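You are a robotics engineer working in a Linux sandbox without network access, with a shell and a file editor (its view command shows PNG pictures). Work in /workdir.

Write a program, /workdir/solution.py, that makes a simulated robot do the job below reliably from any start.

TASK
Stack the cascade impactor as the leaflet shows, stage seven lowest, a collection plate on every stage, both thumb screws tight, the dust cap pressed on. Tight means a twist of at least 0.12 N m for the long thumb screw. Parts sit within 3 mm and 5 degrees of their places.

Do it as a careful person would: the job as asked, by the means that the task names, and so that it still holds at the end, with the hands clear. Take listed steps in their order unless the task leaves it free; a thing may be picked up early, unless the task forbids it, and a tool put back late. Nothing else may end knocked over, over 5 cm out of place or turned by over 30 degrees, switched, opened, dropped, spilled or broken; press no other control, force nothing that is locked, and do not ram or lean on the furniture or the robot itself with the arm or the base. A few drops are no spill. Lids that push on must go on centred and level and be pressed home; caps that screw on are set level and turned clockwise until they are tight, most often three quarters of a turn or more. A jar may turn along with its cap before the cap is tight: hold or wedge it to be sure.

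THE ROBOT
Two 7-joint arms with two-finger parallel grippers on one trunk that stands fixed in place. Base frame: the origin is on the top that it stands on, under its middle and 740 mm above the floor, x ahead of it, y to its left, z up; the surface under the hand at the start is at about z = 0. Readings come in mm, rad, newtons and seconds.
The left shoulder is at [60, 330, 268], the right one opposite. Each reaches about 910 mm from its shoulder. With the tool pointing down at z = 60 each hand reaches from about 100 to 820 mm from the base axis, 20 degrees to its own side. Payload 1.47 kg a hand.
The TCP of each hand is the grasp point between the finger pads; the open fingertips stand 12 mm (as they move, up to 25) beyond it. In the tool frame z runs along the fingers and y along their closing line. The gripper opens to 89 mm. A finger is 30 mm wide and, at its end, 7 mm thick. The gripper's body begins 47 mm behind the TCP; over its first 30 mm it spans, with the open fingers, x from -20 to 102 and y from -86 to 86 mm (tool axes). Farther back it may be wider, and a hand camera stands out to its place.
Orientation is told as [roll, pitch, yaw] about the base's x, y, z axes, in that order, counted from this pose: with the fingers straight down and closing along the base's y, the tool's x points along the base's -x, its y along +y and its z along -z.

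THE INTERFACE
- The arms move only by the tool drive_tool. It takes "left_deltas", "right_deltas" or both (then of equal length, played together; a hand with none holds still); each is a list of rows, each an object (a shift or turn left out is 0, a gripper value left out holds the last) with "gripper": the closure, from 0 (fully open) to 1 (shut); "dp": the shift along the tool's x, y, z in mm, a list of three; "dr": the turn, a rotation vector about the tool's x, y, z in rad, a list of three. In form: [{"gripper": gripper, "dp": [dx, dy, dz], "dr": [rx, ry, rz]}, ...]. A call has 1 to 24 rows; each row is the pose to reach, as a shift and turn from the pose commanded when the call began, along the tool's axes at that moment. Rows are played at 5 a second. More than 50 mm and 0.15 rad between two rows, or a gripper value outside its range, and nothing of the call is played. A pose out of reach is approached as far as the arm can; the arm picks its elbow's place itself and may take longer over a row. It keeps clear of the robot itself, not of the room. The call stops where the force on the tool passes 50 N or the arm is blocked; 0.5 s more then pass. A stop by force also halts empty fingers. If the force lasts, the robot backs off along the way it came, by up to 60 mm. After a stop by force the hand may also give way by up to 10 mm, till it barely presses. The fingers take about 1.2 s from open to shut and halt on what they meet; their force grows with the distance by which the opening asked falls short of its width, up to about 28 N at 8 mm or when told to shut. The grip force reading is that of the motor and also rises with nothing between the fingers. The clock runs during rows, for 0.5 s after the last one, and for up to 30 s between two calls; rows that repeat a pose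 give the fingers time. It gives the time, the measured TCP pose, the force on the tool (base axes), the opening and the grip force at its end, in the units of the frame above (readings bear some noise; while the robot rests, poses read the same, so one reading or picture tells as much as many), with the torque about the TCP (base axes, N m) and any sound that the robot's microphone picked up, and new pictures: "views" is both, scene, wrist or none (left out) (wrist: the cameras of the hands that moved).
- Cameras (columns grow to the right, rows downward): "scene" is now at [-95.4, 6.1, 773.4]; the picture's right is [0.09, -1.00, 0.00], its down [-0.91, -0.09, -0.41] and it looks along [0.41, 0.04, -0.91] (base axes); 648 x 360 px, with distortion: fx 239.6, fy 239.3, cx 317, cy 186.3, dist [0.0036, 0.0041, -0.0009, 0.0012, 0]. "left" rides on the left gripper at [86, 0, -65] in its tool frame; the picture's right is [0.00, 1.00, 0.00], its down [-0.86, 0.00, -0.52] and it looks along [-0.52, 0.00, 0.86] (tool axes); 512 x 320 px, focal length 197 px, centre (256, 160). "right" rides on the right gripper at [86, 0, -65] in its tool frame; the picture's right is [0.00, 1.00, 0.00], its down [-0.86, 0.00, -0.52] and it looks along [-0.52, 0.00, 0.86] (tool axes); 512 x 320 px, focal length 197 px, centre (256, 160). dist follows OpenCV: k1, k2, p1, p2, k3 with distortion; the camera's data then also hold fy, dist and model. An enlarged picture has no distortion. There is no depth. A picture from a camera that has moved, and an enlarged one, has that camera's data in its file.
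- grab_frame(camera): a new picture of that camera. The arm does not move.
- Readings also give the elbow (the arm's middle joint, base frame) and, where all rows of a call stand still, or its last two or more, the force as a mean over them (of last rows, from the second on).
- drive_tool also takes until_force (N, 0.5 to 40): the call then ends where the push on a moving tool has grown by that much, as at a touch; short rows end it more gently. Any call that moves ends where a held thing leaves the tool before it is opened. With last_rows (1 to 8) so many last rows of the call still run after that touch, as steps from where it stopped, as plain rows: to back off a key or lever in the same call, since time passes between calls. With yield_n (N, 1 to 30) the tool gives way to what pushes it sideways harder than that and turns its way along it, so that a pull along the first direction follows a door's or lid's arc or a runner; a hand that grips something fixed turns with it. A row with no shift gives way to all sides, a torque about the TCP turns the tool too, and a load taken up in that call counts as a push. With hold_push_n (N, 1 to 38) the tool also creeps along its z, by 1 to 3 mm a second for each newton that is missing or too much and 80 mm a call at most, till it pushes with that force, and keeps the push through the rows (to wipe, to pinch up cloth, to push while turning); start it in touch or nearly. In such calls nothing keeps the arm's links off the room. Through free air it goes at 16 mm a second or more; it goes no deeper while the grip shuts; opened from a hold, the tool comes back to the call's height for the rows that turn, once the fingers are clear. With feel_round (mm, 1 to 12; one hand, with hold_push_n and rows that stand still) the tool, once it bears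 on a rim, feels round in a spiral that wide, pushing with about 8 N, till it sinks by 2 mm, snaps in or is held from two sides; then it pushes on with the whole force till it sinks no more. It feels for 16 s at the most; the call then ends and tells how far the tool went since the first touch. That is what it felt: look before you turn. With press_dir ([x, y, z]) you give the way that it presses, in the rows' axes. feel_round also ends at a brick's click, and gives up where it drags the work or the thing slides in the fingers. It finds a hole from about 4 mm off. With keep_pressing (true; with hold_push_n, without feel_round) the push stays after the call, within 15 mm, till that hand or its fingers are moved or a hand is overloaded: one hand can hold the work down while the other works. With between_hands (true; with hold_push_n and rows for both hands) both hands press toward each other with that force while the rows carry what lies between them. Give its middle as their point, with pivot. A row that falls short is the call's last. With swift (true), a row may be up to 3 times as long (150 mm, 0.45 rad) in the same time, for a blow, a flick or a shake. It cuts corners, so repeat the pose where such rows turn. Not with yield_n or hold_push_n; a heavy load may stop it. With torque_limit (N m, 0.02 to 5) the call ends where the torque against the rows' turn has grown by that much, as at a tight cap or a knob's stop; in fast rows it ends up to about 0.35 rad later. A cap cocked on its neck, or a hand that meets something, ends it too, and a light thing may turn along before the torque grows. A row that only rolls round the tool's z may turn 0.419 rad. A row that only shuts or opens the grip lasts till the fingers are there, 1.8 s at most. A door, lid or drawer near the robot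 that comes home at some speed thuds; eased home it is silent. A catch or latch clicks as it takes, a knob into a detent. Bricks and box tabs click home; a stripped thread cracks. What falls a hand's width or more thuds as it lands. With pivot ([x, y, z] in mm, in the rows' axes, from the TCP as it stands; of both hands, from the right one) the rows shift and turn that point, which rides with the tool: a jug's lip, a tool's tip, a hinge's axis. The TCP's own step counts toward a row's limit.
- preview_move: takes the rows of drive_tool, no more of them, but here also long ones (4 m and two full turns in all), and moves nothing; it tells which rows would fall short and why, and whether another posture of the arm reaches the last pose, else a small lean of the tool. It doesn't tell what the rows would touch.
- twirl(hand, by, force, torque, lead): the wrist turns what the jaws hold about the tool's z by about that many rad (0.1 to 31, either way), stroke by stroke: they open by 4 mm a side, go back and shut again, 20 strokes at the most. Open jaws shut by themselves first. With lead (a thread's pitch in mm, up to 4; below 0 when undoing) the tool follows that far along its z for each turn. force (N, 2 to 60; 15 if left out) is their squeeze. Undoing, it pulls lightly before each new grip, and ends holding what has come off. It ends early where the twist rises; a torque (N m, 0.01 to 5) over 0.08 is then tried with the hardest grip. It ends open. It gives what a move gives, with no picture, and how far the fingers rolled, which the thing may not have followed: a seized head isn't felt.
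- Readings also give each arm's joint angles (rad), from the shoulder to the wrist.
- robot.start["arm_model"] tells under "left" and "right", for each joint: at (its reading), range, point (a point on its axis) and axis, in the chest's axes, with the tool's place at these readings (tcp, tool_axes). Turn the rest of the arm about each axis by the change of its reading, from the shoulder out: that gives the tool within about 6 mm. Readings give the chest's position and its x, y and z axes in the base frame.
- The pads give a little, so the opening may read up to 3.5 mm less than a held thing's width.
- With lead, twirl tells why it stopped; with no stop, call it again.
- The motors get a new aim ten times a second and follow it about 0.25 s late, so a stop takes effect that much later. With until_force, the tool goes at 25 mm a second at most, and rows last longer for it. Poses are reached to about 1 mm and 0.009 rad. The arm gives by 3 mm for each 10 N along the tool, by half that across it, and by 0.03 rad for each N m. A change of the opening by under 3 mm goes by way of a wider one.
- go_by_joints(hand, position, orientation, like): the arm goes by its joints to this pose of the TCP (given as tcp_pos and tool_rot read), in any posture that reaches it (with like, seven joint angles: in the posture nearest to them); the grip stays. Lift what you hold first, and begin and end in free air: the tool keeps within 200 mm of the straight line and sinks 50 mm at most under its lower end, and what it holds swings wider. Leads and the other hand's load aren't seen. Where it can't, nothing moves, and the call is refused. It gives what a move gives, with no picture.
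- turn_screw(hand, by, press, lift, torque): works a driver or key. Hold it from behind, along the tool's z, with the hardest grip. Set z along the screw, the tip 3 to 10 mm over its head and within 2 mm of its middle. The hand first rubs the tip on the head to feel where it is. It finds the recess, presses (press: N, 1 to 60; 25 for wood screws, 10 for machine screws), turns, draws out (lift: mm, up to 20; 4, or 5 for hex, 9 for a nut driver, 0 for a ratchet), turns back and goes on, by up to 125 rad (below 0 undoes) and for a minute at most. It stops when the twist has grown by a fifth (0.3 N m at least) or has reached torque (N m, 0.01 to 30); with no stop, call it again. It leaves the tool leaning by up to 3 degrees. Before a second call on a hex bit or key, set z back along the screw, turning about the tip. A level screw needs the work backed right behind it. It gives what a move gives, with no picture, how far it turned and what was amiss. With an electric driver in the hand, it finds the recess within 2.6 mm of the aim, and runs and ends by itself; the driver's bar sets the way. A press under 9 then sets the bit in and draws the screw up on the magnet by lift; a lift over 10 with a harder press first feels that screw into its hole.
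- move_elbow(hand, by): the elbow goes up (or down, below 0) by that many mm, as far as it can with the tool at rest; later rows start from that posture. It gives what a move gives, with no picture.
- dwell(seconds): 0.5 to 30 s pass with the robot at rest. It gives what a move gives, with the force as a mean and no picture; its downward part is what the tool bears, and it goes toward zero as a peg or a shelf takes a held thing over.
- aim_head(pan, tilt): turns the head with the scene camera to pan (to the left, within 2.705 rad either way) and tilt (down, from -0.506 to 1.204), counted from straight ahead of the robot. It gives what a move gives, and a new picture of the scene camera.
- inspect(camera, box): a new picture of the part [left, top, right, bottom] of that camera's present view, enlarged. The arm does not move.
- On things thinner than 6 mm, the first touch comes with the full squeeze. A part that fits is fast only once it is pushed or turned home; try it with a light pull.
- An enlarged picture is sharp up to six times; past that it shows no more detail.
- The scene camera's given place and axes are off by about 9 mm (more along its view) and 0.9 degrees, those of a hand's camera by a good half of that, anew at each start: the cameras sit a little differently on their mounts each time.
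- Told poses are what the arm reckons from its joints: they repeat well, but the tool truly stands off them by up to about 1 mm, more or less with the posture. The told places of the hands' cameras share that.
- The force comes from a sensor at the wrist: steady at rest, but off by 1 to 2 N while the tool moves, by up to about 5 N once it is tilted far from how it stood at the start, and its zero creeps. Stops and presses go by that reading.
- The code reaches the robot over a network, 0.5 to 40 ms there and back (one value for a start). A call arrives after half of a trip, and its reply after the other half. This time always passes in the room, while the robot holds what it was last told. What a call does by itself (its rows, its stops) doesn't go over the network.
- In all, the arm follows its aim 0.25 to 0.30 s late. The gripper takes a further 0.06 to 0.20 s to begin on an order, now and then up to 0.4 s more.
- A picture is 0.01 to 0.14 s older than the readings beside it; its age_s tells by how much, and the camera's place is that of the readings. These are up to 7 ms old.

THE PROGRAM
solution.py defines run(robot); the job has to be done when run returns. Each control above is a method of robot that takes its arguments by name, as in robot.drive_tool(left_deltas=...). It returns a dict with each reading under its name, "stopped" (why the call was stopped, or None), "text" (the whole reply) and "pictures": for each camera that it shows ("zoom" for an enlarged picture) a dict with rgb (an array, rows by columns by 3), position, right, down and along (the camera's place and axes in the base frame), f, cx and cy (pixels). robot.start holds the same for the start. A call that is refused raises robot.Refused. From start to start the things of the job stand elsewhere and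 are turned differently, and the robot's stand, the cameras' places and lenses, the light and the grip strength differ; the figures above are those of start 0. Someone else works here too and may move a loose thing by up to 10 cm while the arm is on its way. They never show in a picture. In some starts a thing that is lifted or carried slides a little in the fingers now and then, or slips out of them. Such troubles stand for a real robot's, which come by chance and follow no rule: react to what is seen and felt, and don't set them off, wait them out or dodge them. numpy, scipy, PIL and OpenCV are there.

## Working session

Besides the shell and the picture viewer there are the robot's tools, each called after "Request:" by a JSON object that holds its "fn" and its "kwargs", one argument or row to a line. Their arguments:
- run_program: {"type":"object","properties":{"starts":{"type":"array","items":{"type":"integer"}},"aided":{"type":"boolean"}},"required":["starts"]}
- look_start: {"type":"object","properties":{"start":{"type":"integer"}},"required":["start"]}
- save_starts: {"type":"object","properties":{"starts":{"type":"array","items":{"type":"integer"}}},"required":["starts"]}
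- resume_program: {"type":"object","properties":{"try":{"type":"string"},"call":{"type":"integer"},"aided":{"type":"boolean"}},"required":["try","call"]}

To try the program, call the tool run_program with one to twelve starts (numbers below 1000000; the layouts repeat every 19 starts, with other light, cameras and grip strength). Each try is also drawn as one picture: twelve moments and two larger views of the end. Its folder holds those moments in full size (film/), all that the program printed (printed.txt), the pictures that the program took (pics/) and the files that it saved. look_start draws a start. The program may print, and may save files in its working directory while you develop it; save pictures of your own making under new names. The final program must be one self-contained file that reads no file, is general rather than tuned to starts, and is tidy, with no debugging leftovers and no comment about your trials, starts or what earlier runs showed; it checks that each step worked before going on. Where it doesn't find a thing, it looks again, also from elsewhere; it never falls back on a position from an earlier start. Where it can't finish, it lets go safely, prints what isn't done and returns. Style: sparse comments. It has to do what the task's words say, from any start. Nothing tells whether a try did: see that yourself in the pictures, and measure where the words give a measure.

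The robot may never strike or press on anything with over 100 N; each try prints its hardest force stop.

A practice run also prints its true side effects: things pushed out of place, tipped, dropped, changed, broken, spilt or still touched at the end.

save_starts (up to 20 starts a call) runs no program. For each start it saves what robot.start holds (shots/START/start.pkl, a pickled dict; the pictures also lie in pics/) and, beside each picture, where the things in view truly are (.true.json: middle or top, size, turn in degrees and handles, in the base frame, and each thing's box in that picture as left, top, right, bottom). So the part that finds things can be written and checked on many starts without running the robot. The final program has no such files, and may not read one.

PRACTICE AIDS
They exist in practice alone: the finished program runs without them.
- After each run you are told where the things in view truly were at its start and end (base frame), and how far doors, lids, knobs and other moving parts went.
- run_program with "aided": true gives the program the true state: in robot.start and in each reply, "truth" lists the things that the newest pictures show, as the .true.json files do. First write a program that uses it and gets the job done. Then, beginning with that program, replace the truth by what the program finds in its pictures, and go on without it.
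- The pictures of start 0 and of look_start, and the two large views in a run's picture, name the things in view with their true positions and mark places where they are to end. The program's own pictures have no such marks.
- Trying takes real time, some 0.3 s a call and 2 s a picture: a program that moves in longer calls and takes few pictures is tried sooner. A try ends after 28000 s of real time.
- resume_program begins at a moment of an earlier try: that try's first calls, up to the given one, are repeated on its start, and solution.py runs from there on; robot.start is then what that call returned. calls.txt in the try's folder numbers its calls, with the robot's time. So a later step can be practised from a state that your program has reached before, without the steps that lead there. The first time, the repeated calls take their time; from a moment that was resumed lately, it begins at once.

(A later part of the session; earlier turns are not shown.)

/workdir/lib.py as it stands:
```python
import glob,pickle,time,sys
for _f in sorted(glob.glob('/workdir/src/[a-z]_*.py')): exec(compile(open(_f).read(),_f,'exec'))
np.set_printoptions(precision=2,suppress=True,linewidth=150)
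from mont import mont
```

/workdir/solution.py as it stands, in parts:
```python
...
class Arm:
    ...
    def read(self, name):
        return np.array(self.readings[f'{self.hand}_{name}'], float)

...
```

```bash
cd /workdir && cat src/b_parts.py src/c_vision.py; cat dev/hooks.py dev/full.py build.py
```

```text
# ---------------------------------------------------------------- the parts
# An outline is an array of edge points, each with its place, its direction and the way that it faces.

def ring(radius, z, at=0.0, outward=False):
    out = heading(np.linspace(0, 2 * np.pi, int(2.5 * radius) + 16, endpoint=False) + radius)
    return np.stack([radius * out + [at, 0, z], np.cross(UP, out), out if outward else 0 * out + UP], 1)


def line(a, b, facing=UP, pitch=3.0):
    points = np.linspace(a, b, int(norm(np.subtract(b, a)) / pitch) + 3)[1:-1]
    return np.stack([points, 0 * points + unit(np.subtract(b, a)), 0 * points + facing], 1)


def rectangle(a, b, z, outward=False, pitch=3.0):
    corners = np.array([[a, b, z], [-a, b, z], [-a, -b, z], [a, -b, z], [a, b, z]], float)
    return np.vstack([line(p, q, np.cross(unit(q - p), UP) if outward else UP, pitch)
                      for p, q in zip(corners, corners[1:])])


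def spigot(z):
    return np.vstack([ring(27.9, z), ring(21.1, z + 4), ring(23, z + 4), ring(24, z + 3.3), ring(20.2, z + 3.3)])


class Kind:
    def __init__(self, name, width, height, bite, outline, length=None, border=4):
        self.name, self.width, self.height, self.length = name, width, height, length or width
        self.bite = bite  # height of the fingertips over the part's foot
        self.border = border  # round the part in a close-up; a fluted knob looks round only from afar
        self.outline = np.vstack(outline)

    def spheres(self):
        if self is SCREW:
            return beads(4 * UP, SHANK * UP, 4, 12)
        if self is YOKE:
            return np.c_[grid(np.linspace(-68, 68, 7), [-10, 10], [6]), np.full(14, 6)]
        return np.c_[(self.width / 2 - 5) * heading(np.arange(8) * np.pi / 4) + 5 * UP, np.full(8, 5)]


SEAT_HEIGHT, STAGE_PITCH, LUG_HEIGHT, CONE_SHOULDER = 34.0, 18.0, 2.0, 32.0
POST_SPAN, POST_HEIGHT, SHANK, STAND_FLOOR, STAND_HEIGHT = 60.0, 75.0, 143.0, 8.0, 60.0
THREAD_PITCH = 1.0
STAGE_ORDER = ['black', 'purple', 'blue', 'green', 'yellow', 'orange', 'red']
HUES = {'red': 0, 'orange': 24, 'yellow': 48, 'green': 138, 'blue': 218, 'purple': 272}

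POSTS = np.vstack([ring(r, z, s * POST_SPAN) for s in (1, -1) for r, z in ((8.9, 75), (5.9, 75), (3.15, 72))])
BASE = Kind('base', 90, 75, 16, [spigot(SEAT_HEIGHT), POSTS, rectangle(85, 45, 12, pitch=5)], 170)
STAGE = Kind('stage', 56, 22, 3.5, [spigot(STAGE_PITCH), ring(28, 0.6, outward=True)])
PLATE = Kind('plate', 39, 10, 3.5, [ring(19.6, 10), ring(17.2, 10), ring(19.4, 0.5, outward=True)])
FILTER = Kind('filter', 39, 10, 3.5, [ring(19.6, 10), ring(19.4, 0.5, outward=True)])
CONE = Kind('cone', 56, 62, 3.5, [ring(27.9, 18), ring(15, 32), ring(8.9, 60.8), ring(8, 62), ring(5.4, 62),
                                  ring(28, 0.6, outward=True)])
YOKE = Kind('yoke', 32, 11, 2.5, [rectangle(74, 16, 11), rectangle(74, 16, 0, True), ring(9.8, 11),
                                  ring(3.8, 11, POST_SPAN), ring(3.8, 11, -POST_SPAN)], 148)
SCREW = Kind('screw', 24, 155, 143.5, [ring(11.1, 155), ring(11.8, SHANK + 0.6, outward=True)], border=35)
CAP = Kind('cap', 24, 15.4, 4, [ring(10.4, 15.4), ring(11.9, 14), ring(11.9, 0.3, outward=True)])
FOOTPRINT = np.vstack([POSTS, rectangle(85, 45, 12)])
TUBE_TOP = np.vstack([ring(8.9, -1.2), ring(8, 0), ring(5.4, 0)])
YOKE_HOLE = np.vstack([ring(3.8, 0), ring(3.8, -YOKE.height, outward=True) * [[1], [1], [-1]]])
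SCREW_TIP = np.vstack([line((0, s * r, a), (0, s * r, b), (-1, 0, 0), 2)
                       for s in (1, -1) for r, a, b in ((3, 0, 14), (2.4, 18, 40))]
                      + [ring(3, 0, outward=True), ring(2.4, 14, outward=True)] * 2)


class Thing:
    """A part on the table, by the middle of its foot."""

    def __init__(self, kind, at, yaw=0.0, colour=None, score=0.0):
        self.kind, self.at, self.yaw, self.colour, self.score = kind, np.array(at, float), yaw, colour, score
        self.rough = self.relayed = False
        self.filter_votes = {FILTER: 1, PLATE: -1}.get(kind, 0)

    @property
    def name(self):
        return f'{self.colour} {self.kind.name}' if self.colour else self.kind.name

    def blocks(self):
        at, kind = self.at, self.kind
        grown = 8.0 if self.rough and kind.height > 70 else 0.0
        if kind is BASE:
            posts = [block(at + s * POST_SPAN * heading(self.yaw), POST_HEIGHT, 9 + grown) for s in (1, -1)]
            return posts + [block(at, 12, grown, (85, 45), self.yaw), block(at, SEAT_HEIGHT + 4, 28 + grown),
                            block(at, 27, 4 + grown, (0, 46), self.yaw)]
        if kind is YOKE:
            return [block(at, at[2] + kind.height, grown, (74, 16), self.yaw)]
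        if kind is CONE:
            return [block(at, at[2] + top, radius) for top, radius in ((19, 28), (26, 22), (32, 15), (62, 9))]
        return [block(at, at[2] + kind.height, kind.width / 2 + grown)]

    def resembles(self, other):
        return self.name == other.name or {self.kind, other.kind} == {PLATE, FILTER}

    def outranks(self, earlier):
        """Whether this sighting is to be believed over an earlier one at the same place."""
        if self.resembles(earlier):
            return True
        weight, earlier_weight = (t.score * t.kind.length * (0.6 if t.rough else 1) for t in (self, earlier))
        return weight > earlier_weight


def overlap(a, b, margin=-8.0):
    small, large = sorted((a, b), key=lambda thing: thing.kind.length)
    return block_distance(small.at * [1, 1, 0] - 20 * UP, large.blocks()) < small.kind.width / 2 + margin


# ---------------------------------------------------------------- pictures

def edge_field(image):
    """Edge strength relative to the local contrast, as a vector at twice the angle of the edge's normal."""
    smooth = cv2.GaussianBlur(image, (0, 0), 0.8)
    gx, gy = cv2.Sobel(smooth, -1, 1, 0) / 8, cv2.Sobel(smooth, -1, 0, 1) / 8
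    xx, yy, xy = (gx * gx).sum(2), (gy * gy).sum(2), (gx * gy).sum(2)
    energy = xx + yy
    scale = cv2.dilate(energy, np.ones((5, 5))) + 4 * np.median(energy[::3, ::3]) + 0.3
    return np.dstack([(xx - yy) / scale, 2 * xy / scale])


def without_shadows(field):
    levels = (127.5 + 127 * field).astype(np.uint8)
    return field + 1 - np.dstack([cv2.medianBlur(part, 13) for part in cv2.split(levels)]) / np.float32(127)


def lookup(image, uv, border=cv2.BORDER_CONSTANT):
    flat = np.clip(uv, -9999, 9999).astype(np.float32).reshape(-1, uv.shape[-2], 2)
    values = cv2.remap(image, flat, None, cv2.INTER_LINEAR, borderMode=border)
    return values.reshape(uv.shape[:-1] + image.shape[2:])


def distinct(ranked, spacing, count):
    kept = []
    while len(ranked) and len(kept) < count:
        kept.append(ranked[0])
        ranked = ranked[norm(ranked - ranked[0]) > spacing]
    return np.array(kept)


class View:
    def __init__(self, position, axes, f, centre, rgb):
        self.position, self.axes, self.f, self.centre = position, axes, f, np.array(centre)
        self.rgb = np.asarray(rgb, np.float32)
        self.size = np.array(self.rgb.shape[1::-1])
        self.fields = {}
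        self.told = self.tool = None
        self.close = False

    @classmethod
    def of(cls, picture):
        rgb, f, centre = picture['rgb'], picture['f'], (picture['cx'] - 0.5, picture['cy'] - 0.5)
        if 'dist' in picture:
            lens = np.array([[f, 0, centre[0]], [0, f, centre[1]], [0, 0, 1]])
            rgb = cv2.undistort(np.ascontiguousarray(rgb), lens, np.array(picture['dist'], float))
        axes = spin(rotvec(np.stack([picture[k] for k in ('right', 'down', 'along')], 1)))
        return cls(np.array(picture['position'], float), axes, f, centre, rgb)

    def pixels(self, points):
        seen = (points - self.position) @ self.axes
        return seen[..., :2] / np.maximum(seen[..., 2:], 1) * self.f + self.centre

    def on_plane(self, uv, z):
        rays = np.insert((uv - self.centre) / self.f, 2, 1, -1) @ self.axes.T
        return self.position + rays * (z - self.position[2]) / np.minimum(rays[..., 2:], -0.05)

    def frames(self, points):
        uv = self.pixels(points)
        return np.all((uv > 1) & (uv < self.size - 2), -1)

    def grain(self, points):
        """The stretch of the table that a pixel covers."""
        steps = np.stack([self.pixels(points + e) - self.pixels(points) for e in np.eye(3)[:2]], -1)
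        return np.maximum(np.abs(np.linalg.det(steps)), 1e-6) ** -0.5

    def colours(self, points):
        return lookup(self.rgb, self.pixels(points), cv2.BORDER_REPLICATE)

    def edges(self, blur=0):
        if not self.fields:
            self.fields[0] = without_shadows(edge_field(self.rgb)) if self.close else edge_field(self.rgb)
        if blur not in self.fields:
            self.fields[blur] = cv2.GaussianBlur(self.fields[0], (0, 0), blur)
        return self.fields[blur]

    def match(self, outline, at, axes, blur=0):
        """How well an outline lies on edges, from about 0 to 1, for one pose or many."""
        seen_axes = (axes.swapaxes(-1, -2) @ self.axes).astype(np.float32)
        outline = outline.astype(np.float32)
        points = outline[:, 0] @ seen_axes + ((at - self.position) @ self.axes).astype(np.float32)[..., None, :]
        ways = outline[:, 1] @ seen_axes
        flat = points[..., :2] / np.maximum(points[..., 2:], 1)
        dx, dy = np.moveaxis(ways[..., :2] - flat * ways[..., 2:], -1, 0)
        field = lookup(self.edges(blur), flat * self.f + self.centre.astype(np.float32))
        along = (field[..., 0] * (dy * dy - dx * dx) - 2 * field[..., 1] * dx * dy) / (dx * dx + dy * dy + 1e-9)
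        return along.mean(-1)

    def facing(self, outline, at, axes):
        return outline[((self.position - at - outline[:, 0] @ axes.T) * (outline[:, 2] @ axes.T)).sum(1) > 0]

    def fit(self, outline, at, axes, across, depth=0.0, turns=(0, 0, 0), pivot=None):
        """The best (place, axes, match) of an outline within the given ranges, found from coarse to fine."""
        outline = self.facing(outline, at, axes)
        pivot = np.median(outline[:, 0, 2]) * UP if pivot is None else pivot
        ranges = np.r_[np.broadcast_to(across, 2), depth, turns]
        free = np.flatnonzero(ranges)

        def poses(values):
            x = np.zeros((len(values), 6))
            x[:, free] = values
            middle = at + axes @ pivot + x[:, :2] @ axes[:, :2].T
            rays = self.position - middle
            turned = axes @ spin(x[:, 3:])
            return middle + rays * x[:, 2:3] / (rays @ axes[:, 2:]) - turned @ pivot, turned

        places, turned = poses(np.vstack([np.zeros(len(free)), np.eye(len(free)) * 1e-3]))
        uv = self.pixels(places[:, None] + outline[:, 0] @ turned.transpose(0, 2, 1))
        per_pixel = np.minimum(1e-3 / np.maximum(norm(uv[1:] - uv[0]).max(1), 1e-9), ranges[free])
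        step = 1.0
        while np.prod(2 * np.round(ranges[free] / per_pixel / step) + 1) > 2500:
            step *= 1.2
        tried = grid(*[np.arange(-n, n + 1) for n in np.round(ranges[free] / per_pixel / step)]) * step
        around = grid(*[[-1, 0, 1]] * len(free))
        around = around[np.abs(around).sum(1) <= 2]
        while True:
            scores = self.match(outline[::2] if step > 2 else outline, *poses(tried * per_pixel), int(step / 1.7))
            best = distinct(tried[np.argsort(-scores)[:300]], 1.5 * max(step, 1), 14 if step > 0.7 else 3)
            if step < 0.1:
                place, turned = poses(best[:1] * per_pixel)
                return place[0], turned[0], float(scores.max())
            step *= 0.7
            tried = (best[:, None] + around * step).reshape(-1, len(free))
            tried = np.clip(tried, -ranges[free] / per_pixel, ranges[free] / per_pixel)


# ---------------------------------------------------------------- finding things

def shade(view, at, z, radii):
    """Colours on circles round a part's axis, relative to the table's colour."""
    around = heading(np.linspace(0, 2 * np.pi, 24, endpoint=False))
    own = view.colours(np.vstack([at * [1, 1, 0] + z * UP + r * around for r in radii]))
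    table = view.colours(np.vstack([at * [1, 1, 0] + z * UP + (max(radii) + r) * around for r in (18, 25, 32)]))
    return own / np.maximum(np.median(table, 0), 1)


def colour_name(shades):
    hue, saturation, value = cv2.cvtColor(np.median(shades, 0).reshape(1, 1, 3), cv2.COLOR_RGB2HSV)[0, 0]
    if saturation > 0.33 and saturation * value > 0.2:
        return min(HUES, key=lambda name: abs(wrap(hue - HUES[name], 360)))
    return 'black' if value < 0.55 else 'grey'


def unbroken(view, outline, at, axes):
    """Whether every side of a round outline lies on edges."""
    outline = view.facing(outline, at, axes)
    sides = bearing(outline[:, 0].T) % (2 * np.pi) // (np.pi / 3)
    return min(view.match(outline[sides == k], at, axes) for k in range(6)) > 0.12


def examine(view, kind, at, across, depth=0.0, yaw=None):
    """The thing with the shape of this kind that stands near a place, or None."""
    sweep = {BASE: np.pi / 2 if yaw is None else 0.1, YOKE: 0.1}.get(kind, 0)
    if kind in (PLATE, FILTER):
        foot, _, score = view.fit(FILTER.outline, at, np.eye(3), across, depth)
        face = shade(view, foot, foot[2] + 10, (5, 10, 14, 16)).mean(1)
        kind = FILTER if score > 0.48 and face.mean() > 1.25 and face.std() < 0.07 * face.mean() else PLATE
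    at, axes, score = view.fit(kind.outline, at, turn(2, yaw or 0.0), across, depth, (0, 0, sweep))
    colour, right = None, False
    if kind is STAGE:
        colour = colour_name(shade(view, at, at[2] + 20, (19, 22, 25)))
        right = colour != 'grey' and score > 0.25
    elif kind in (PLATE, FILTER):
        right = score > 0.3 and colour_name(shade(view, at, at[2] + 10, (5, 10, 18))) == 'grey'
    elif kind is CAP:
        right = score > 0.42 and colour_name(shade(view, at, at[2] + 15, (3, 7))) == 'red'
    elif kind is SCREW:
        face = shade(view, at, at[2] + 155, (2, 5, 8)).mean(1)
        right = score > 0.42 and face.mean() < 0.7 and face.std() < 0.07 * face.mean()
    elif kind is CONE:
        bore = shade(view, at, at[2] + 62, (1, 2.5)).mean()
        right = score > 0.27 and bore < 0.8 and colour_name(shade(view, at, at[2] + 24, (20, 24))) == 'grey'
    elif kind is BASE:
        right = score > 0.29 and view.match(POSTS, at, axes) > 0.15
    elif kind is YOKE:
        right = score > 0.35
    if right and (kind in (CONE, BASE, YOKE) or unbroken(view, kind.outline, at, axes)):
        return Thing(kind, at, bearing(axes[:, 0]), colour, score)
    return None


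def ring_peaks(field, radius):
    """Pixels round which edges form a circle of this radius, the clearest first."""
    v, u = np.mgrid[-int(radius) - 3:int(radius) + 4, -int(radius) - 3:int(radius) + 4]
    band = np.exp(-0.5 * ((np.hypot(u, v) - radius) / 0.7) ** 2)
    angle = 2 * np.arctan2(v, u)
    response = sum(cv2.filter2D(field[..., k], -1, band * wave(angle) / band.sum())
                   for k, wave in enumerate((np.cos, np.sin)))
    peaks = np.argwhere((response > 0.17) & (response == cv2.dilate(response, np.ones((13, 13)))))
    return peaks[np.argsort(-response[tuple(peaks.T)])]


def legible(view, points, zoom=1):
    steep = apart(points, view.position) < 1.45 * view.position[2]
    return view.frames(points) & (view.grain(points) < 2.1 * zoom) & steep


def bare(view, at, radius):
    """Whether the table shows no edge round a place."""
    steps = np.arange(-radius, radius + 0.1, 1.5)
    patch = grid(steps, steps, [0.0]).reshape(len(steps), len(steps), 3)
    grey = cv2.GaussianBlur(np.log(view.colours(at * [1, 1, 0] + patch) + 10), (0, 0), 1)
    contrast = np.abs(grey - cv2.GaussianBlur(grey, (0, 0), 3)).max(2)
    return np.percentile(contrast[norm(patch) < radius], 98) < 0.03


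def detect(view, in_sight, depth):
    """All parts that a picture shows; in_sight tells which points it can show at all."""
    cells = grid(np.arange(-330, 880, 30.0), np.arange(-930, 931, 30.0), [0.0])
    cells = cells[legible(view, cells)]
    if len(cells) < 4:
        return []
    pitch = float(np.clip(np.median(view.grain(cells)), 0.9, 1.4))
    xs, ys = (np.arange(cells[:, k].min() - 45, cells[:, k].max() + 45, pitch) for k in (0, 1))
    ground = grid(xs, ys, [0.0]).reshape(len(xs), len(ys), 3)
    flat = view.colours(ground)
    field = edge_field(flat) * view.frames(ground)[..., None]
    guesses = []
    for kinds, radius, z in (([STAGE, CONE], 28, 18), ([STAGE], 22, 22), ([PLATE], 19.3, 10), ([CAP], 11.5, 14),
                             ([BASE], 22, 38), ([BASE], 28, 34), ([SCREW], 11.7, 163)):
        shrink = 1 - z / view.position[2]
        if shrink < 0.3:
            continue
        tops = view.position + (ground[tuple(ring_peaks(field, radius / shrink / pitch).T)] - view.position) * shrink
        for top in tops[in_sight(tops)][:25]:
            colour = colour_name(shade(view, top, z, (0.4 * radius, 0.75 * radius)))
            suits = {STAGE: colour != 'grey', CAP: colour == 'red', SCREW: shade(view, top, z, (3, 7)).mean() < 0.7}
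            foot = top * [1, 1, 0]
            guesses += [(kind, foot + STAND_FLOOR * UP * (kind is SCREW), None) for kind in kinds
                        if suits.get(kind, colour == 'grey')]
    brightness = cv2.GaussianBlur(flat.max(2), (0, 0), 1)
    table = cv2.resize(cv2.medianBlur(brightness[::6, ::6].astype(np.uint8), 25), brightness.shape[::-1])
    for blob in cv2.findContours((brightness < 0.6 * table).astype(np.uint8), cv2.RETR_LIST, cv2.CHAIN_APPROX_NONE)[0]:
        middle, (a, b), angle = cv2.minAreaRect(ground[blob[:, 0, 1], blob[:, 0, 0], :2].astype(np.float32))
        if 135 < max(a, b) < 175 and 26 < min(a, b) < 58:
            at = view.position + (np.r_[middle, 0] - view.position) * (1 - 5.5 / view.position[2])
            if in_sight(at[None])[0]:
                guesses.append((YOKE, at * [1, 1, 0], np.radians(angle + 90 * (b > a))))
    found = []
    for kind, at, yaw in guesses:
        if not any(thing.kind is kind and apart(thing.at, at) < 8 for thing in found):
            thing = examine(view, kind, at, 6, depth, yaw)
            if thing:
                top = thing.at + (at[2] + kind.height / 2) * UP if kind is not SCREW else thing.at + kind.height * UP
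                level = view.on_plane(view.pixels(top), top[2] - thing.at[2] + at[2])
                thing.at = np.r_[level[:2], at[2]]
                found.append(thing)
    kept = []
    for thing in sorted(found, key=lambda t: -t.score * t.kind.width):
        if not any(overlap(thing, other) for other in kept):
            kept.append(thing)
    return [thing for thing in kept
            if view.frames(thing.at + thing.kind.outline[:, 0] @ turn(2, thing.yaw).T).mean() > 0.95]


LEAFLET_HALF_WIDTH, LEAFLET_RUN, LEAFLET_HEIGHT, LEAFLET_FOOT, TABLE_DEPTH = 210.0, 140.0, 264.0, 190.0, 900.0


def find_leaflet(view):
    """The middle of the leaflet's front edge and the bearing in which it leans back, or None."""
    def sheet(across, up):
        return np.stack(np.broadcast_arrays(up * LEAFLET_RUN, across * LEAFLET_HALF_WIDTH, up * LEAFLET_HEIGHT), -1)

    grey = np.log(view.rgb.mean(2) + 10)
    ink = np.minimum(cv2.morphologyEx(grey, cv2.MORPH_BLACKHAT, np.ones((7, 7))), 0.3)
    ink = cv2.GaussianBlur(ink, (0, 0), 3)
    inside = sheet(*grid(np.linspace(-0.85, 0.85, 7), np.linspace(0.1, 0.8, 5)).T)
    beside = sheet(*np.vstack([grid([-1.2, 1.2], [0.1, 0.4, 0.8]), grid([-0.7, 0, 0.7], [-0.1, 1.15])]).T)
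    places = grid(np.arange(150, 800, 15.0), np.arange(-550, 550, 15.0), [0.0])
    corners = sheet(np.array([-1, 1, 1, -1, -1]), np.array([0, 0, 1, 1, 0]))
    outline = np.vstack([line(a, b, (-1, 0, 0.5), 8) for a, b in zip(corners, corners[1:])])
    fits = []
    for yaw in np.arange(-1.4, 1.41, 0.1):
        on, off = (lookup(ink, view.pixels(places[:, None] + points @ turn(2, yaw).T)) for points in (inside, beside))
        printed = np.sqrt(on).mean(1) - 0.5 * np.sqrt(off).mean(1)
        fits.append(view.fit(outline, places[printed.argmax()], turn(2, yaw), 70, 0, (0, 0, 0.08)))

    def merit(fit):
        paper, table = (lookup(grey, view.pixels(fit[0] + sheet(*np.vstack([
            grid(np.linspace(-1, 1, 20), [-out]), grid([-1 - out, 1 + out], np.linspace(0, 0.5, 8))]).T) @ fit[1].T))
            for out in (-0.02, 0.04))
        return fit[2] + np.clip(paper - table, 0, 0.25).mean()

    fits = sorted(fits, key=merit)[-8:]
    at, axes, score = max(fits + [view.fit(outline, *fit[:2], 25, 30, (0, 0, 0.12)) for fit in fits], key=merit)
    return (view.on_plane(view.pixels(at), 0), bearing(axes[:, 0])) if score > 0.22 else None


def leaflet_blocks(at, yaw):
    fronts = np.arange(8) / 8 * LEAFLET_RUN
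    return [block(at + (front + LEAFLET_FOOT) / 2 * heading(yaw), (k + 1) / 8 * LEAFLET_HEIGHT, 8,
                  ((LEAFLET_FOOT - front) / 2, LEAFLET_HALF_WIDTH + 10), yaw) for k, front in enumerate(fronts)]


def find_wall(view, at, yaw):
    """A point and the bearing of the wall, from the dark ledge at the table's back behind the leaflet."""
    grey = np.log(view.rgb.mean(2) + 10)
    along = np.r_[-700:-250:15, 250:700:15][:, None]
    best = []
    for angle in yaw + np.arange(-0.22, 0.221, 0.015):
        for distance in np.arange(200, 400, 5.0):
            ledge = at + distance * heading(angle) + along * heading(angle + np.pi / 2)
            front, dark, back = (lookup(grey, view.pixels(ledge + d * heading(angle)), cv2.BORDER_REPLICATE)
                                 for d in (-25, 0, 55))
            best.append((np.clip(np.minimum(front, back) - dark, 0, 0.3).mean(), distance, angle))
    score, distance, angle = max(best)
    if score < 0.04:
        distance, angle = 220, yaw
    return at + (distance + 10) * heading(angle), angle
import pickle,time,traceback,sys
np.set_printoptions(precision=2,suppress=True,linewidth=400,legacy='1.25')
_log=open('debug.txt','w');_V=[];_S={'n':0,'truth':None}
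def DEBUG(*a): print(_S['n'],*[round(float(x),2) if isinstance(x,(float,np.floating)) else x for x in a],file=_log,flush=True)
_call=Arm.call
def _c(self,control,**a):
    r=_call(self,control,**a)
    _S['n']+=1
    x=[l for l in r['text'].split('\n') if l and not l.startswith(('left_','right_','chest','head','time','truth')) and 'joints allow' not in l and 'f, cx and cy' not in l and 'every row is in reach' not in l]
    if x and control!='grab_frame': DEBUG('   *',control,self.hand,' | '.join(x)[:400])
    if r.get('truth') and control=='grab_frame': _S['truth']=r['truth']
    return r
Arm.call=_c
_pic=Arm.picture
def _p(self,box=None):
    v=_pic(self,box);f=sys._getframe(1)
    if f.f_code.co_name=='close_up': f=f.f_back
    _V.append(dict(n=_S['n'],tag=f.f_code.co_name,hand=self.hand,position=v.position,axes=v.axes,f=v.f,centre=v.centre,tool=v.tool,offset=self.camera_offsets[-1],truth=_S['truth'] if box is None else None,
        load=self.load and (self.load.thing.name,self.load.at,self.load.axes),png=cv2.imencode('.png',v.rgb.astype(np.uint8))[1]))
    return v
Arm.picture=_p
def _save(j):
    pickle.dump(_V,open('views.pkl','wb'))
    print('cpu %.0f'%time.process_time())
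_K={k.name:k for k in (BASE,STAGE,PLATE,FILTER,CONE,YOKE,SCREW,CAP)}
def _t(t): return {**t.__dict__,'kind':t.kind.name}
def _u(d):
    t=Thing(_K[d['kind']],d['at']);t.__dict__.update({**d,'kind':t.kind});return t
def _state(j):
    s=dict(things=[_t(t) for t in j.things],stack=[_t(t) for t in j.stack],rest={k:getattr(j,k) for k in('fixtures','screw_stand','cells','unseen','on_table')},
      arms=[dict(d={k:getattr(a,k) for k in('aim','opening','mount','calibrated','camera_offsets')},load=a.load and (_t(a.load.thing),a.load.at,a.load.axes)) for a in j.arms],
      readings={k:v for k,v in j.readings.items() if k not in('pictures','truth')},n=_S['n'])
    pickle.dump(s,open(f"state{_S['n']}.pkl",'wb'));return 'STATE'
def _restore(robot,s):
    pic=dict(position=np.zeros(3),right=[1.,0,0],down=[0,1.,0],along=[0,0,1.],f=197.0,cx=256,cy=160,rgb=np.zeros((320,512,3),np.uint8))
    robot.start.update({**s['readings'],**robot.start,'pictures':{'left':pic,'right':pic}})
    j=Job(robot);j.things=[_u(d) for d in s['things']];j.stack=[_u(d) for d in s['stack']];j.__dict__.update(s['rest']);_S['n']=s['n']
    for a,d in zip(j.arms,s['arms']):
        a.__dict__.update(d['d'])
        if d['load']: a.load=Load(_u(d['load'][0]),(np.zeros(3),np.eye(3)),*d['load'][1:])
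    return j
def truth(j,arm):
    r=arm.call('inspect',camera=arm.hand,box=[216,150,296,250])
    DEBUG('T',*[(t['name'][-5:],*map(int,t['centre'][:2]),int(t['yaw']),t['tilt'],*map(int,t['foot_top_z'])) for t in r.get('truth',[]) if t['name'][-4:] in('crew','yoke','cone',' cap','base')])
_MISS=[]
def MISS(): return _MISS.pop(0) if _MISS else 0
_run=run;_J=[]
_init=Job.__init__
def _i(self,robot): _init(self,robot);_J.append(self)
Job.__init__=_i
def side_view(j):
    b=j.base;poses=[(b.at+190*heading(a)+190*UP,down(a+np.pi,-0.75),0) for a in b.yaw+np.array([1.2,1.57,1.9,-1.2,-1.57,-1.9])]
    arm=j.reach(lambda:j.plan(j.arms,poses,hand_spheres(89),0));arm.grip(89)
    arm.close_up(b.at+grid([-60,60],[-60,60],[0,230]));arm.close_up(b.at+grid([-50,50],[-50,50],[205]))
def run(robot):
    try:
        _run(robot)
        j=_J[0];r=j.call('grab_frame',camera=min(j.arms,key=lambda a:apart(a.pose[0],j.base.at)).hand)
        DEBUG('END',*[(t['name'][:3],*map(int,t['centre'][:2]),t['tilt'],int(t['foot_top_z'][0])) for t in sorted(r.get('truth',[]),key=lambda t:t['foot_top_z'][0])])
        if SIDE_VIEW: side_view(j)
    except Exception: print(traceback.format_exc()[-500:])
    _save(None)
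SIDE_VIEW=True
import sys,glob,base64,zlib
parts=sorted(glob.glob('/workdir/src/[a-z]_*.py'))
s=''.join(open(p).read().rstrip('\n')+'\n' for p in parts)
for extra in sys.argv[1:]:
    if extra.endswith('.pkl'): s+='\nimport base64,zlib\nSTATE=pickle.loads(zlib.decompress(base64.b64decode(%r)))\n'%base64.b64encode(zlib.compress(open(extra,'rb').read()))
    else: s+='\n\n'+open(extra).read()
open('/workdir/solution.py','w').write(s)
compile(s,'solution.py','exec')
print(len(s.split('\n')),'lines')
```

```bash
cd /workdir && cat t13.py; python3 -m pyflakes solution.py 2>&1 | head; ls runs
```

```text
from chk import *
from multiprocessing import Pool
import json
M=pickle.load(open('tmp/maps.pkl','rb'))
KINDS={k.name:k for k in (BASE,STAGE,PLATE,FILTER,CONE,YOKE,SCREW,CAP)}
class R0: pass
import lib;lib.DEBUG=lambda *a:BL.append(1);BL=[]
def job(lay):
    r=R0();r.start=pickle.load(open(f'shots/{lay}/start.pkl','rb'));j=Job(r)
    things,j.fixtures,_=M[lay]
    L=pickle.load(open(glob.glob(f'runs/01[012]_start{57+lay}/log.pkl')[0],'rb'));T=uniq(L['T'])
    for k,at,yaw,c,s in things:
        if k not in('plate','filter'): j.note(Thing(KINDS[k],at,yaw,c,s))
    for t in T:
        n=short(t['name']);k=KINDS.get(n.split()[-1])
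        if k: j.note(Thing(k,[*t['centre'][:2],8*(k is SCREW)],np.radians(t['yaw']),n.split()[0] if k is STAGE else None,1))
    j.on_table+=[t.at for t in j.things]
    for a in j.arms:
        def jump(q,a=a):
            j.readings[a.hand+'_joint angles']=q;p,ax=tool_pose(a.hand,q);j.readings[a.hand+'_tcp_pos']=p
            j.readings[a.hand+'_tool_rot']=Rotation.from_matrix(ax@DOWN).as_euler('xyz');j.jumps+=1
        j.jumps=0;a.jump=jump;jump(j.parks(a)[0])
    return j
def one(lay):
    BL.clear();j=job(lay);out=[];t0=time.time();b=j.base;post=0
    for name in STACKED+['yoke','screw','screw','cap']:
        kind=KINDS[name.split()[-1]];h=j.seat_height();yaws=YAWS;lift=HOVER;goal=b.at+h*UP
        if kind is YOKE: goal=goal+32*UP;yaws=b.yaw+np.array([0,np.pi])
        if kind is CAP: goal=goal+52*UP
        if kind is SCREW: goal=b.at+(1,-1)[post]*60*heading(b.yaw)+64*UP;post+=1;lift=170
        tag=name[:3]
        try:
            ways={a:j.plan_release([a],ideal_load(kind),goal,yaws,lift) for a in j.arms}
            costs={a:w.cost for a,w in ways.items() if w}
            if not costs: raise Trouble('noplace')
            pl={a:costs[a]-min(costs.values()) for a in sorted(costs,key=costs.get)}
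            for _ in range(2):
                thing,way=j.choose(sorted(j.named(name),key=lambda t:(not t.relayed,apart(t.at,b.at))),pl);a=way.arm
                tag+=':'+a.hand[0]+('%.1f'%way.cost if way.cost>1.2 else '')
                j.approach(way);j.things.remove(thing);a.load=Load(thing,(way.tcp,way.axes),thing.at,turn(2,yaw_of(way.axes)))
                up=abs(a.load.axes[0,2])<.1
                if not up: tag+='(lean%.1f)'%a.load.axes[0,2]
                w=(up or kind is SCREW) and j.plan_release([a],a.load,goal,yaws,lift)
                if w:
                    if w.cost>1.2: tag+='>%.1f'%w.cost
                    j.approach(w);a.load=None;break
                for spot in j.free_spots(thing,[a,list(pl)[0]]):
                    w=j.plan_release([a],a.load,spot,YAWS)
                    if w and j.plan_grasp(Thing(kind,spot,yaw_of(w.axes)),list(pl),[0]): break
                else: raise Trouble('nospot')
                j.approach(w);a.load=None;thing.at,thing.yaw,thing.relayed=spot,yaw_of(w.axes),True;j.things.append(thing)
        except Trouble as e:
            tag+=' !!'+str(e)[:14]
            for a in j.arms: a.load=None
            if len(j.named(name))>=j.lacking(name)>0: j.things.remove(j.named(name)[0])
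        j.stack.append(Thing(kind,goal,b.yaw,name.split()[0] if kind is STAGE else None))
        if len(tag)>7 or '.' in tag: out.append(tag)
    print(lay,'%.0fs'%(time.time()-t0),j.jumps,'blocked',len(BL),' '.join(out),flush=True)
if __name__=='__main__':
    with Pool(2) as p: p.map(one,[int(x) for x in sys.argv[1:]] or sorted(M),1)
python3.13: No module named pyflakes
002_start8
003_start15
005_start15
006_start15
007_start15
008_start15
009_start38
009_start39
009_start40
009_start41
010_start57
011_start58
011_start59
011_start60
011_start61
011_start62
011_start63
011_start64
011_start65
011_start66
012_start67
012_start68
012_start69
012_start70
012_start71
012_start72
012_start73
012_start74
012_start75
013_start80
014_start78
014_start80
014_start82
015_start80
016_start80
017_start80
018_start80
019_start80
020_start80
```

```bash
cd /workdir && sed -i 's/h=j.seat_height()/h=j.seat()[2]/' t13.py && cat > lint.py <<'EOF'
import ast,builtins,sys,re,symtable
s=open(sys.argv[1] if len(sys.argv)>1 else 'solution.py').read()
top=symtable.symtable(s,'s','exec')
g={x.get_name() for x in top.get_symbols() if x.is_assigned() or x.is_imported() or x.is_namespace()}|set(dir(builtins))
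def walk(t):
    for x in t.get_symbols():
        if x.is_global() and x.is_referenced() and x.get_name() not in g: print('undefined',t.get_name(),x.get_name())
        if t.get_type()=='function' and x.is_local() and not x.is_referenced() and not x.get_name().startswith(('_','.')) and x.get_name()!='self':
            def used(u): return any((x.get_name() in c.get_identifiers()) or used(c) for c in u.get_children())
            if not used(t): print('unused local',t.get_name(),x.get_name())
    for c in t.get_children(): walk(c)
walk(top)
tree=ast.parse(s)
names=[n.name for n in ast.walk(tree) if isinstance(n,(ast.FunctionDef,ast.ClassDef))]+[x.get_name() for x in top.get_symbols() if x.is_assigned() or x.is_imported()]
for n in set(names):
    if len(re.findall(r'\b'+re.escape(n)+r'\b',s))<2: print('unused',n)
defs=set(names)|{n.attr for n in ast.walk(tree) if isinstance(n,ast.Attribute) and isinstance(n.ctx,ast.Store)}
for n in ast.walk(tree):
    if isinstance(n,ast.Attribute) and isinstance(n.value,ast.Name) and n.value.id in('self','arm','job','thing','view','way','load','kind','other','base','cone','yoke','screw') and n.attr not in defs: print('attr',n.lineno,n.value.id,n.attr)
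for i,l in enumerate(s.split('\n')):
    if len(l)>120 and 'DEBUG' not in l: print('long',i+1,len(l))
EOF
python3 build.py && python3 lint.py | grep -v DEBUG; python3 build.py dev/hooks.py dev/full.py; cat lib.py | head -20; (OMP_NUM_THREADS=1 nohup python3 t13.py > tmp/plan.txt 2>&1 &)
```

```text
1784 lines
unused local arm_spheres frames
unused local arm_spheres points
unused local arm_spheres mirror
unused local follow points
unused local rectangle outward
unused local rectangle pitch
unused local grain points
unused local shade at
unused local shade z
unused local shade around
unused local detect suits
unused local detect foot
unused local leaflet_blocks at
unused local leaflet_blocks yaw
unused local named name
unused local blocks without
unused local grasp_poses leans
unused local calibrate outward
unused local calibrate tcp
unused local plan_release at
unused local free_spots hull
unused local stacked kind
unused local step_aside distance
unused local step_aside tcp
undefined run _state
unused minimize
long 1307 123
long 1702 121
1851 lines
import glob,pickle,time,sys
for _f in sorted(glob.glob('/workdir/src/[a-z]_*.py')): exec(compile(open(_f).read(),_f,'exec'))
np.set_printoptions(precision=2,suppress=True,linewidth=150)
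from mont import mont
```

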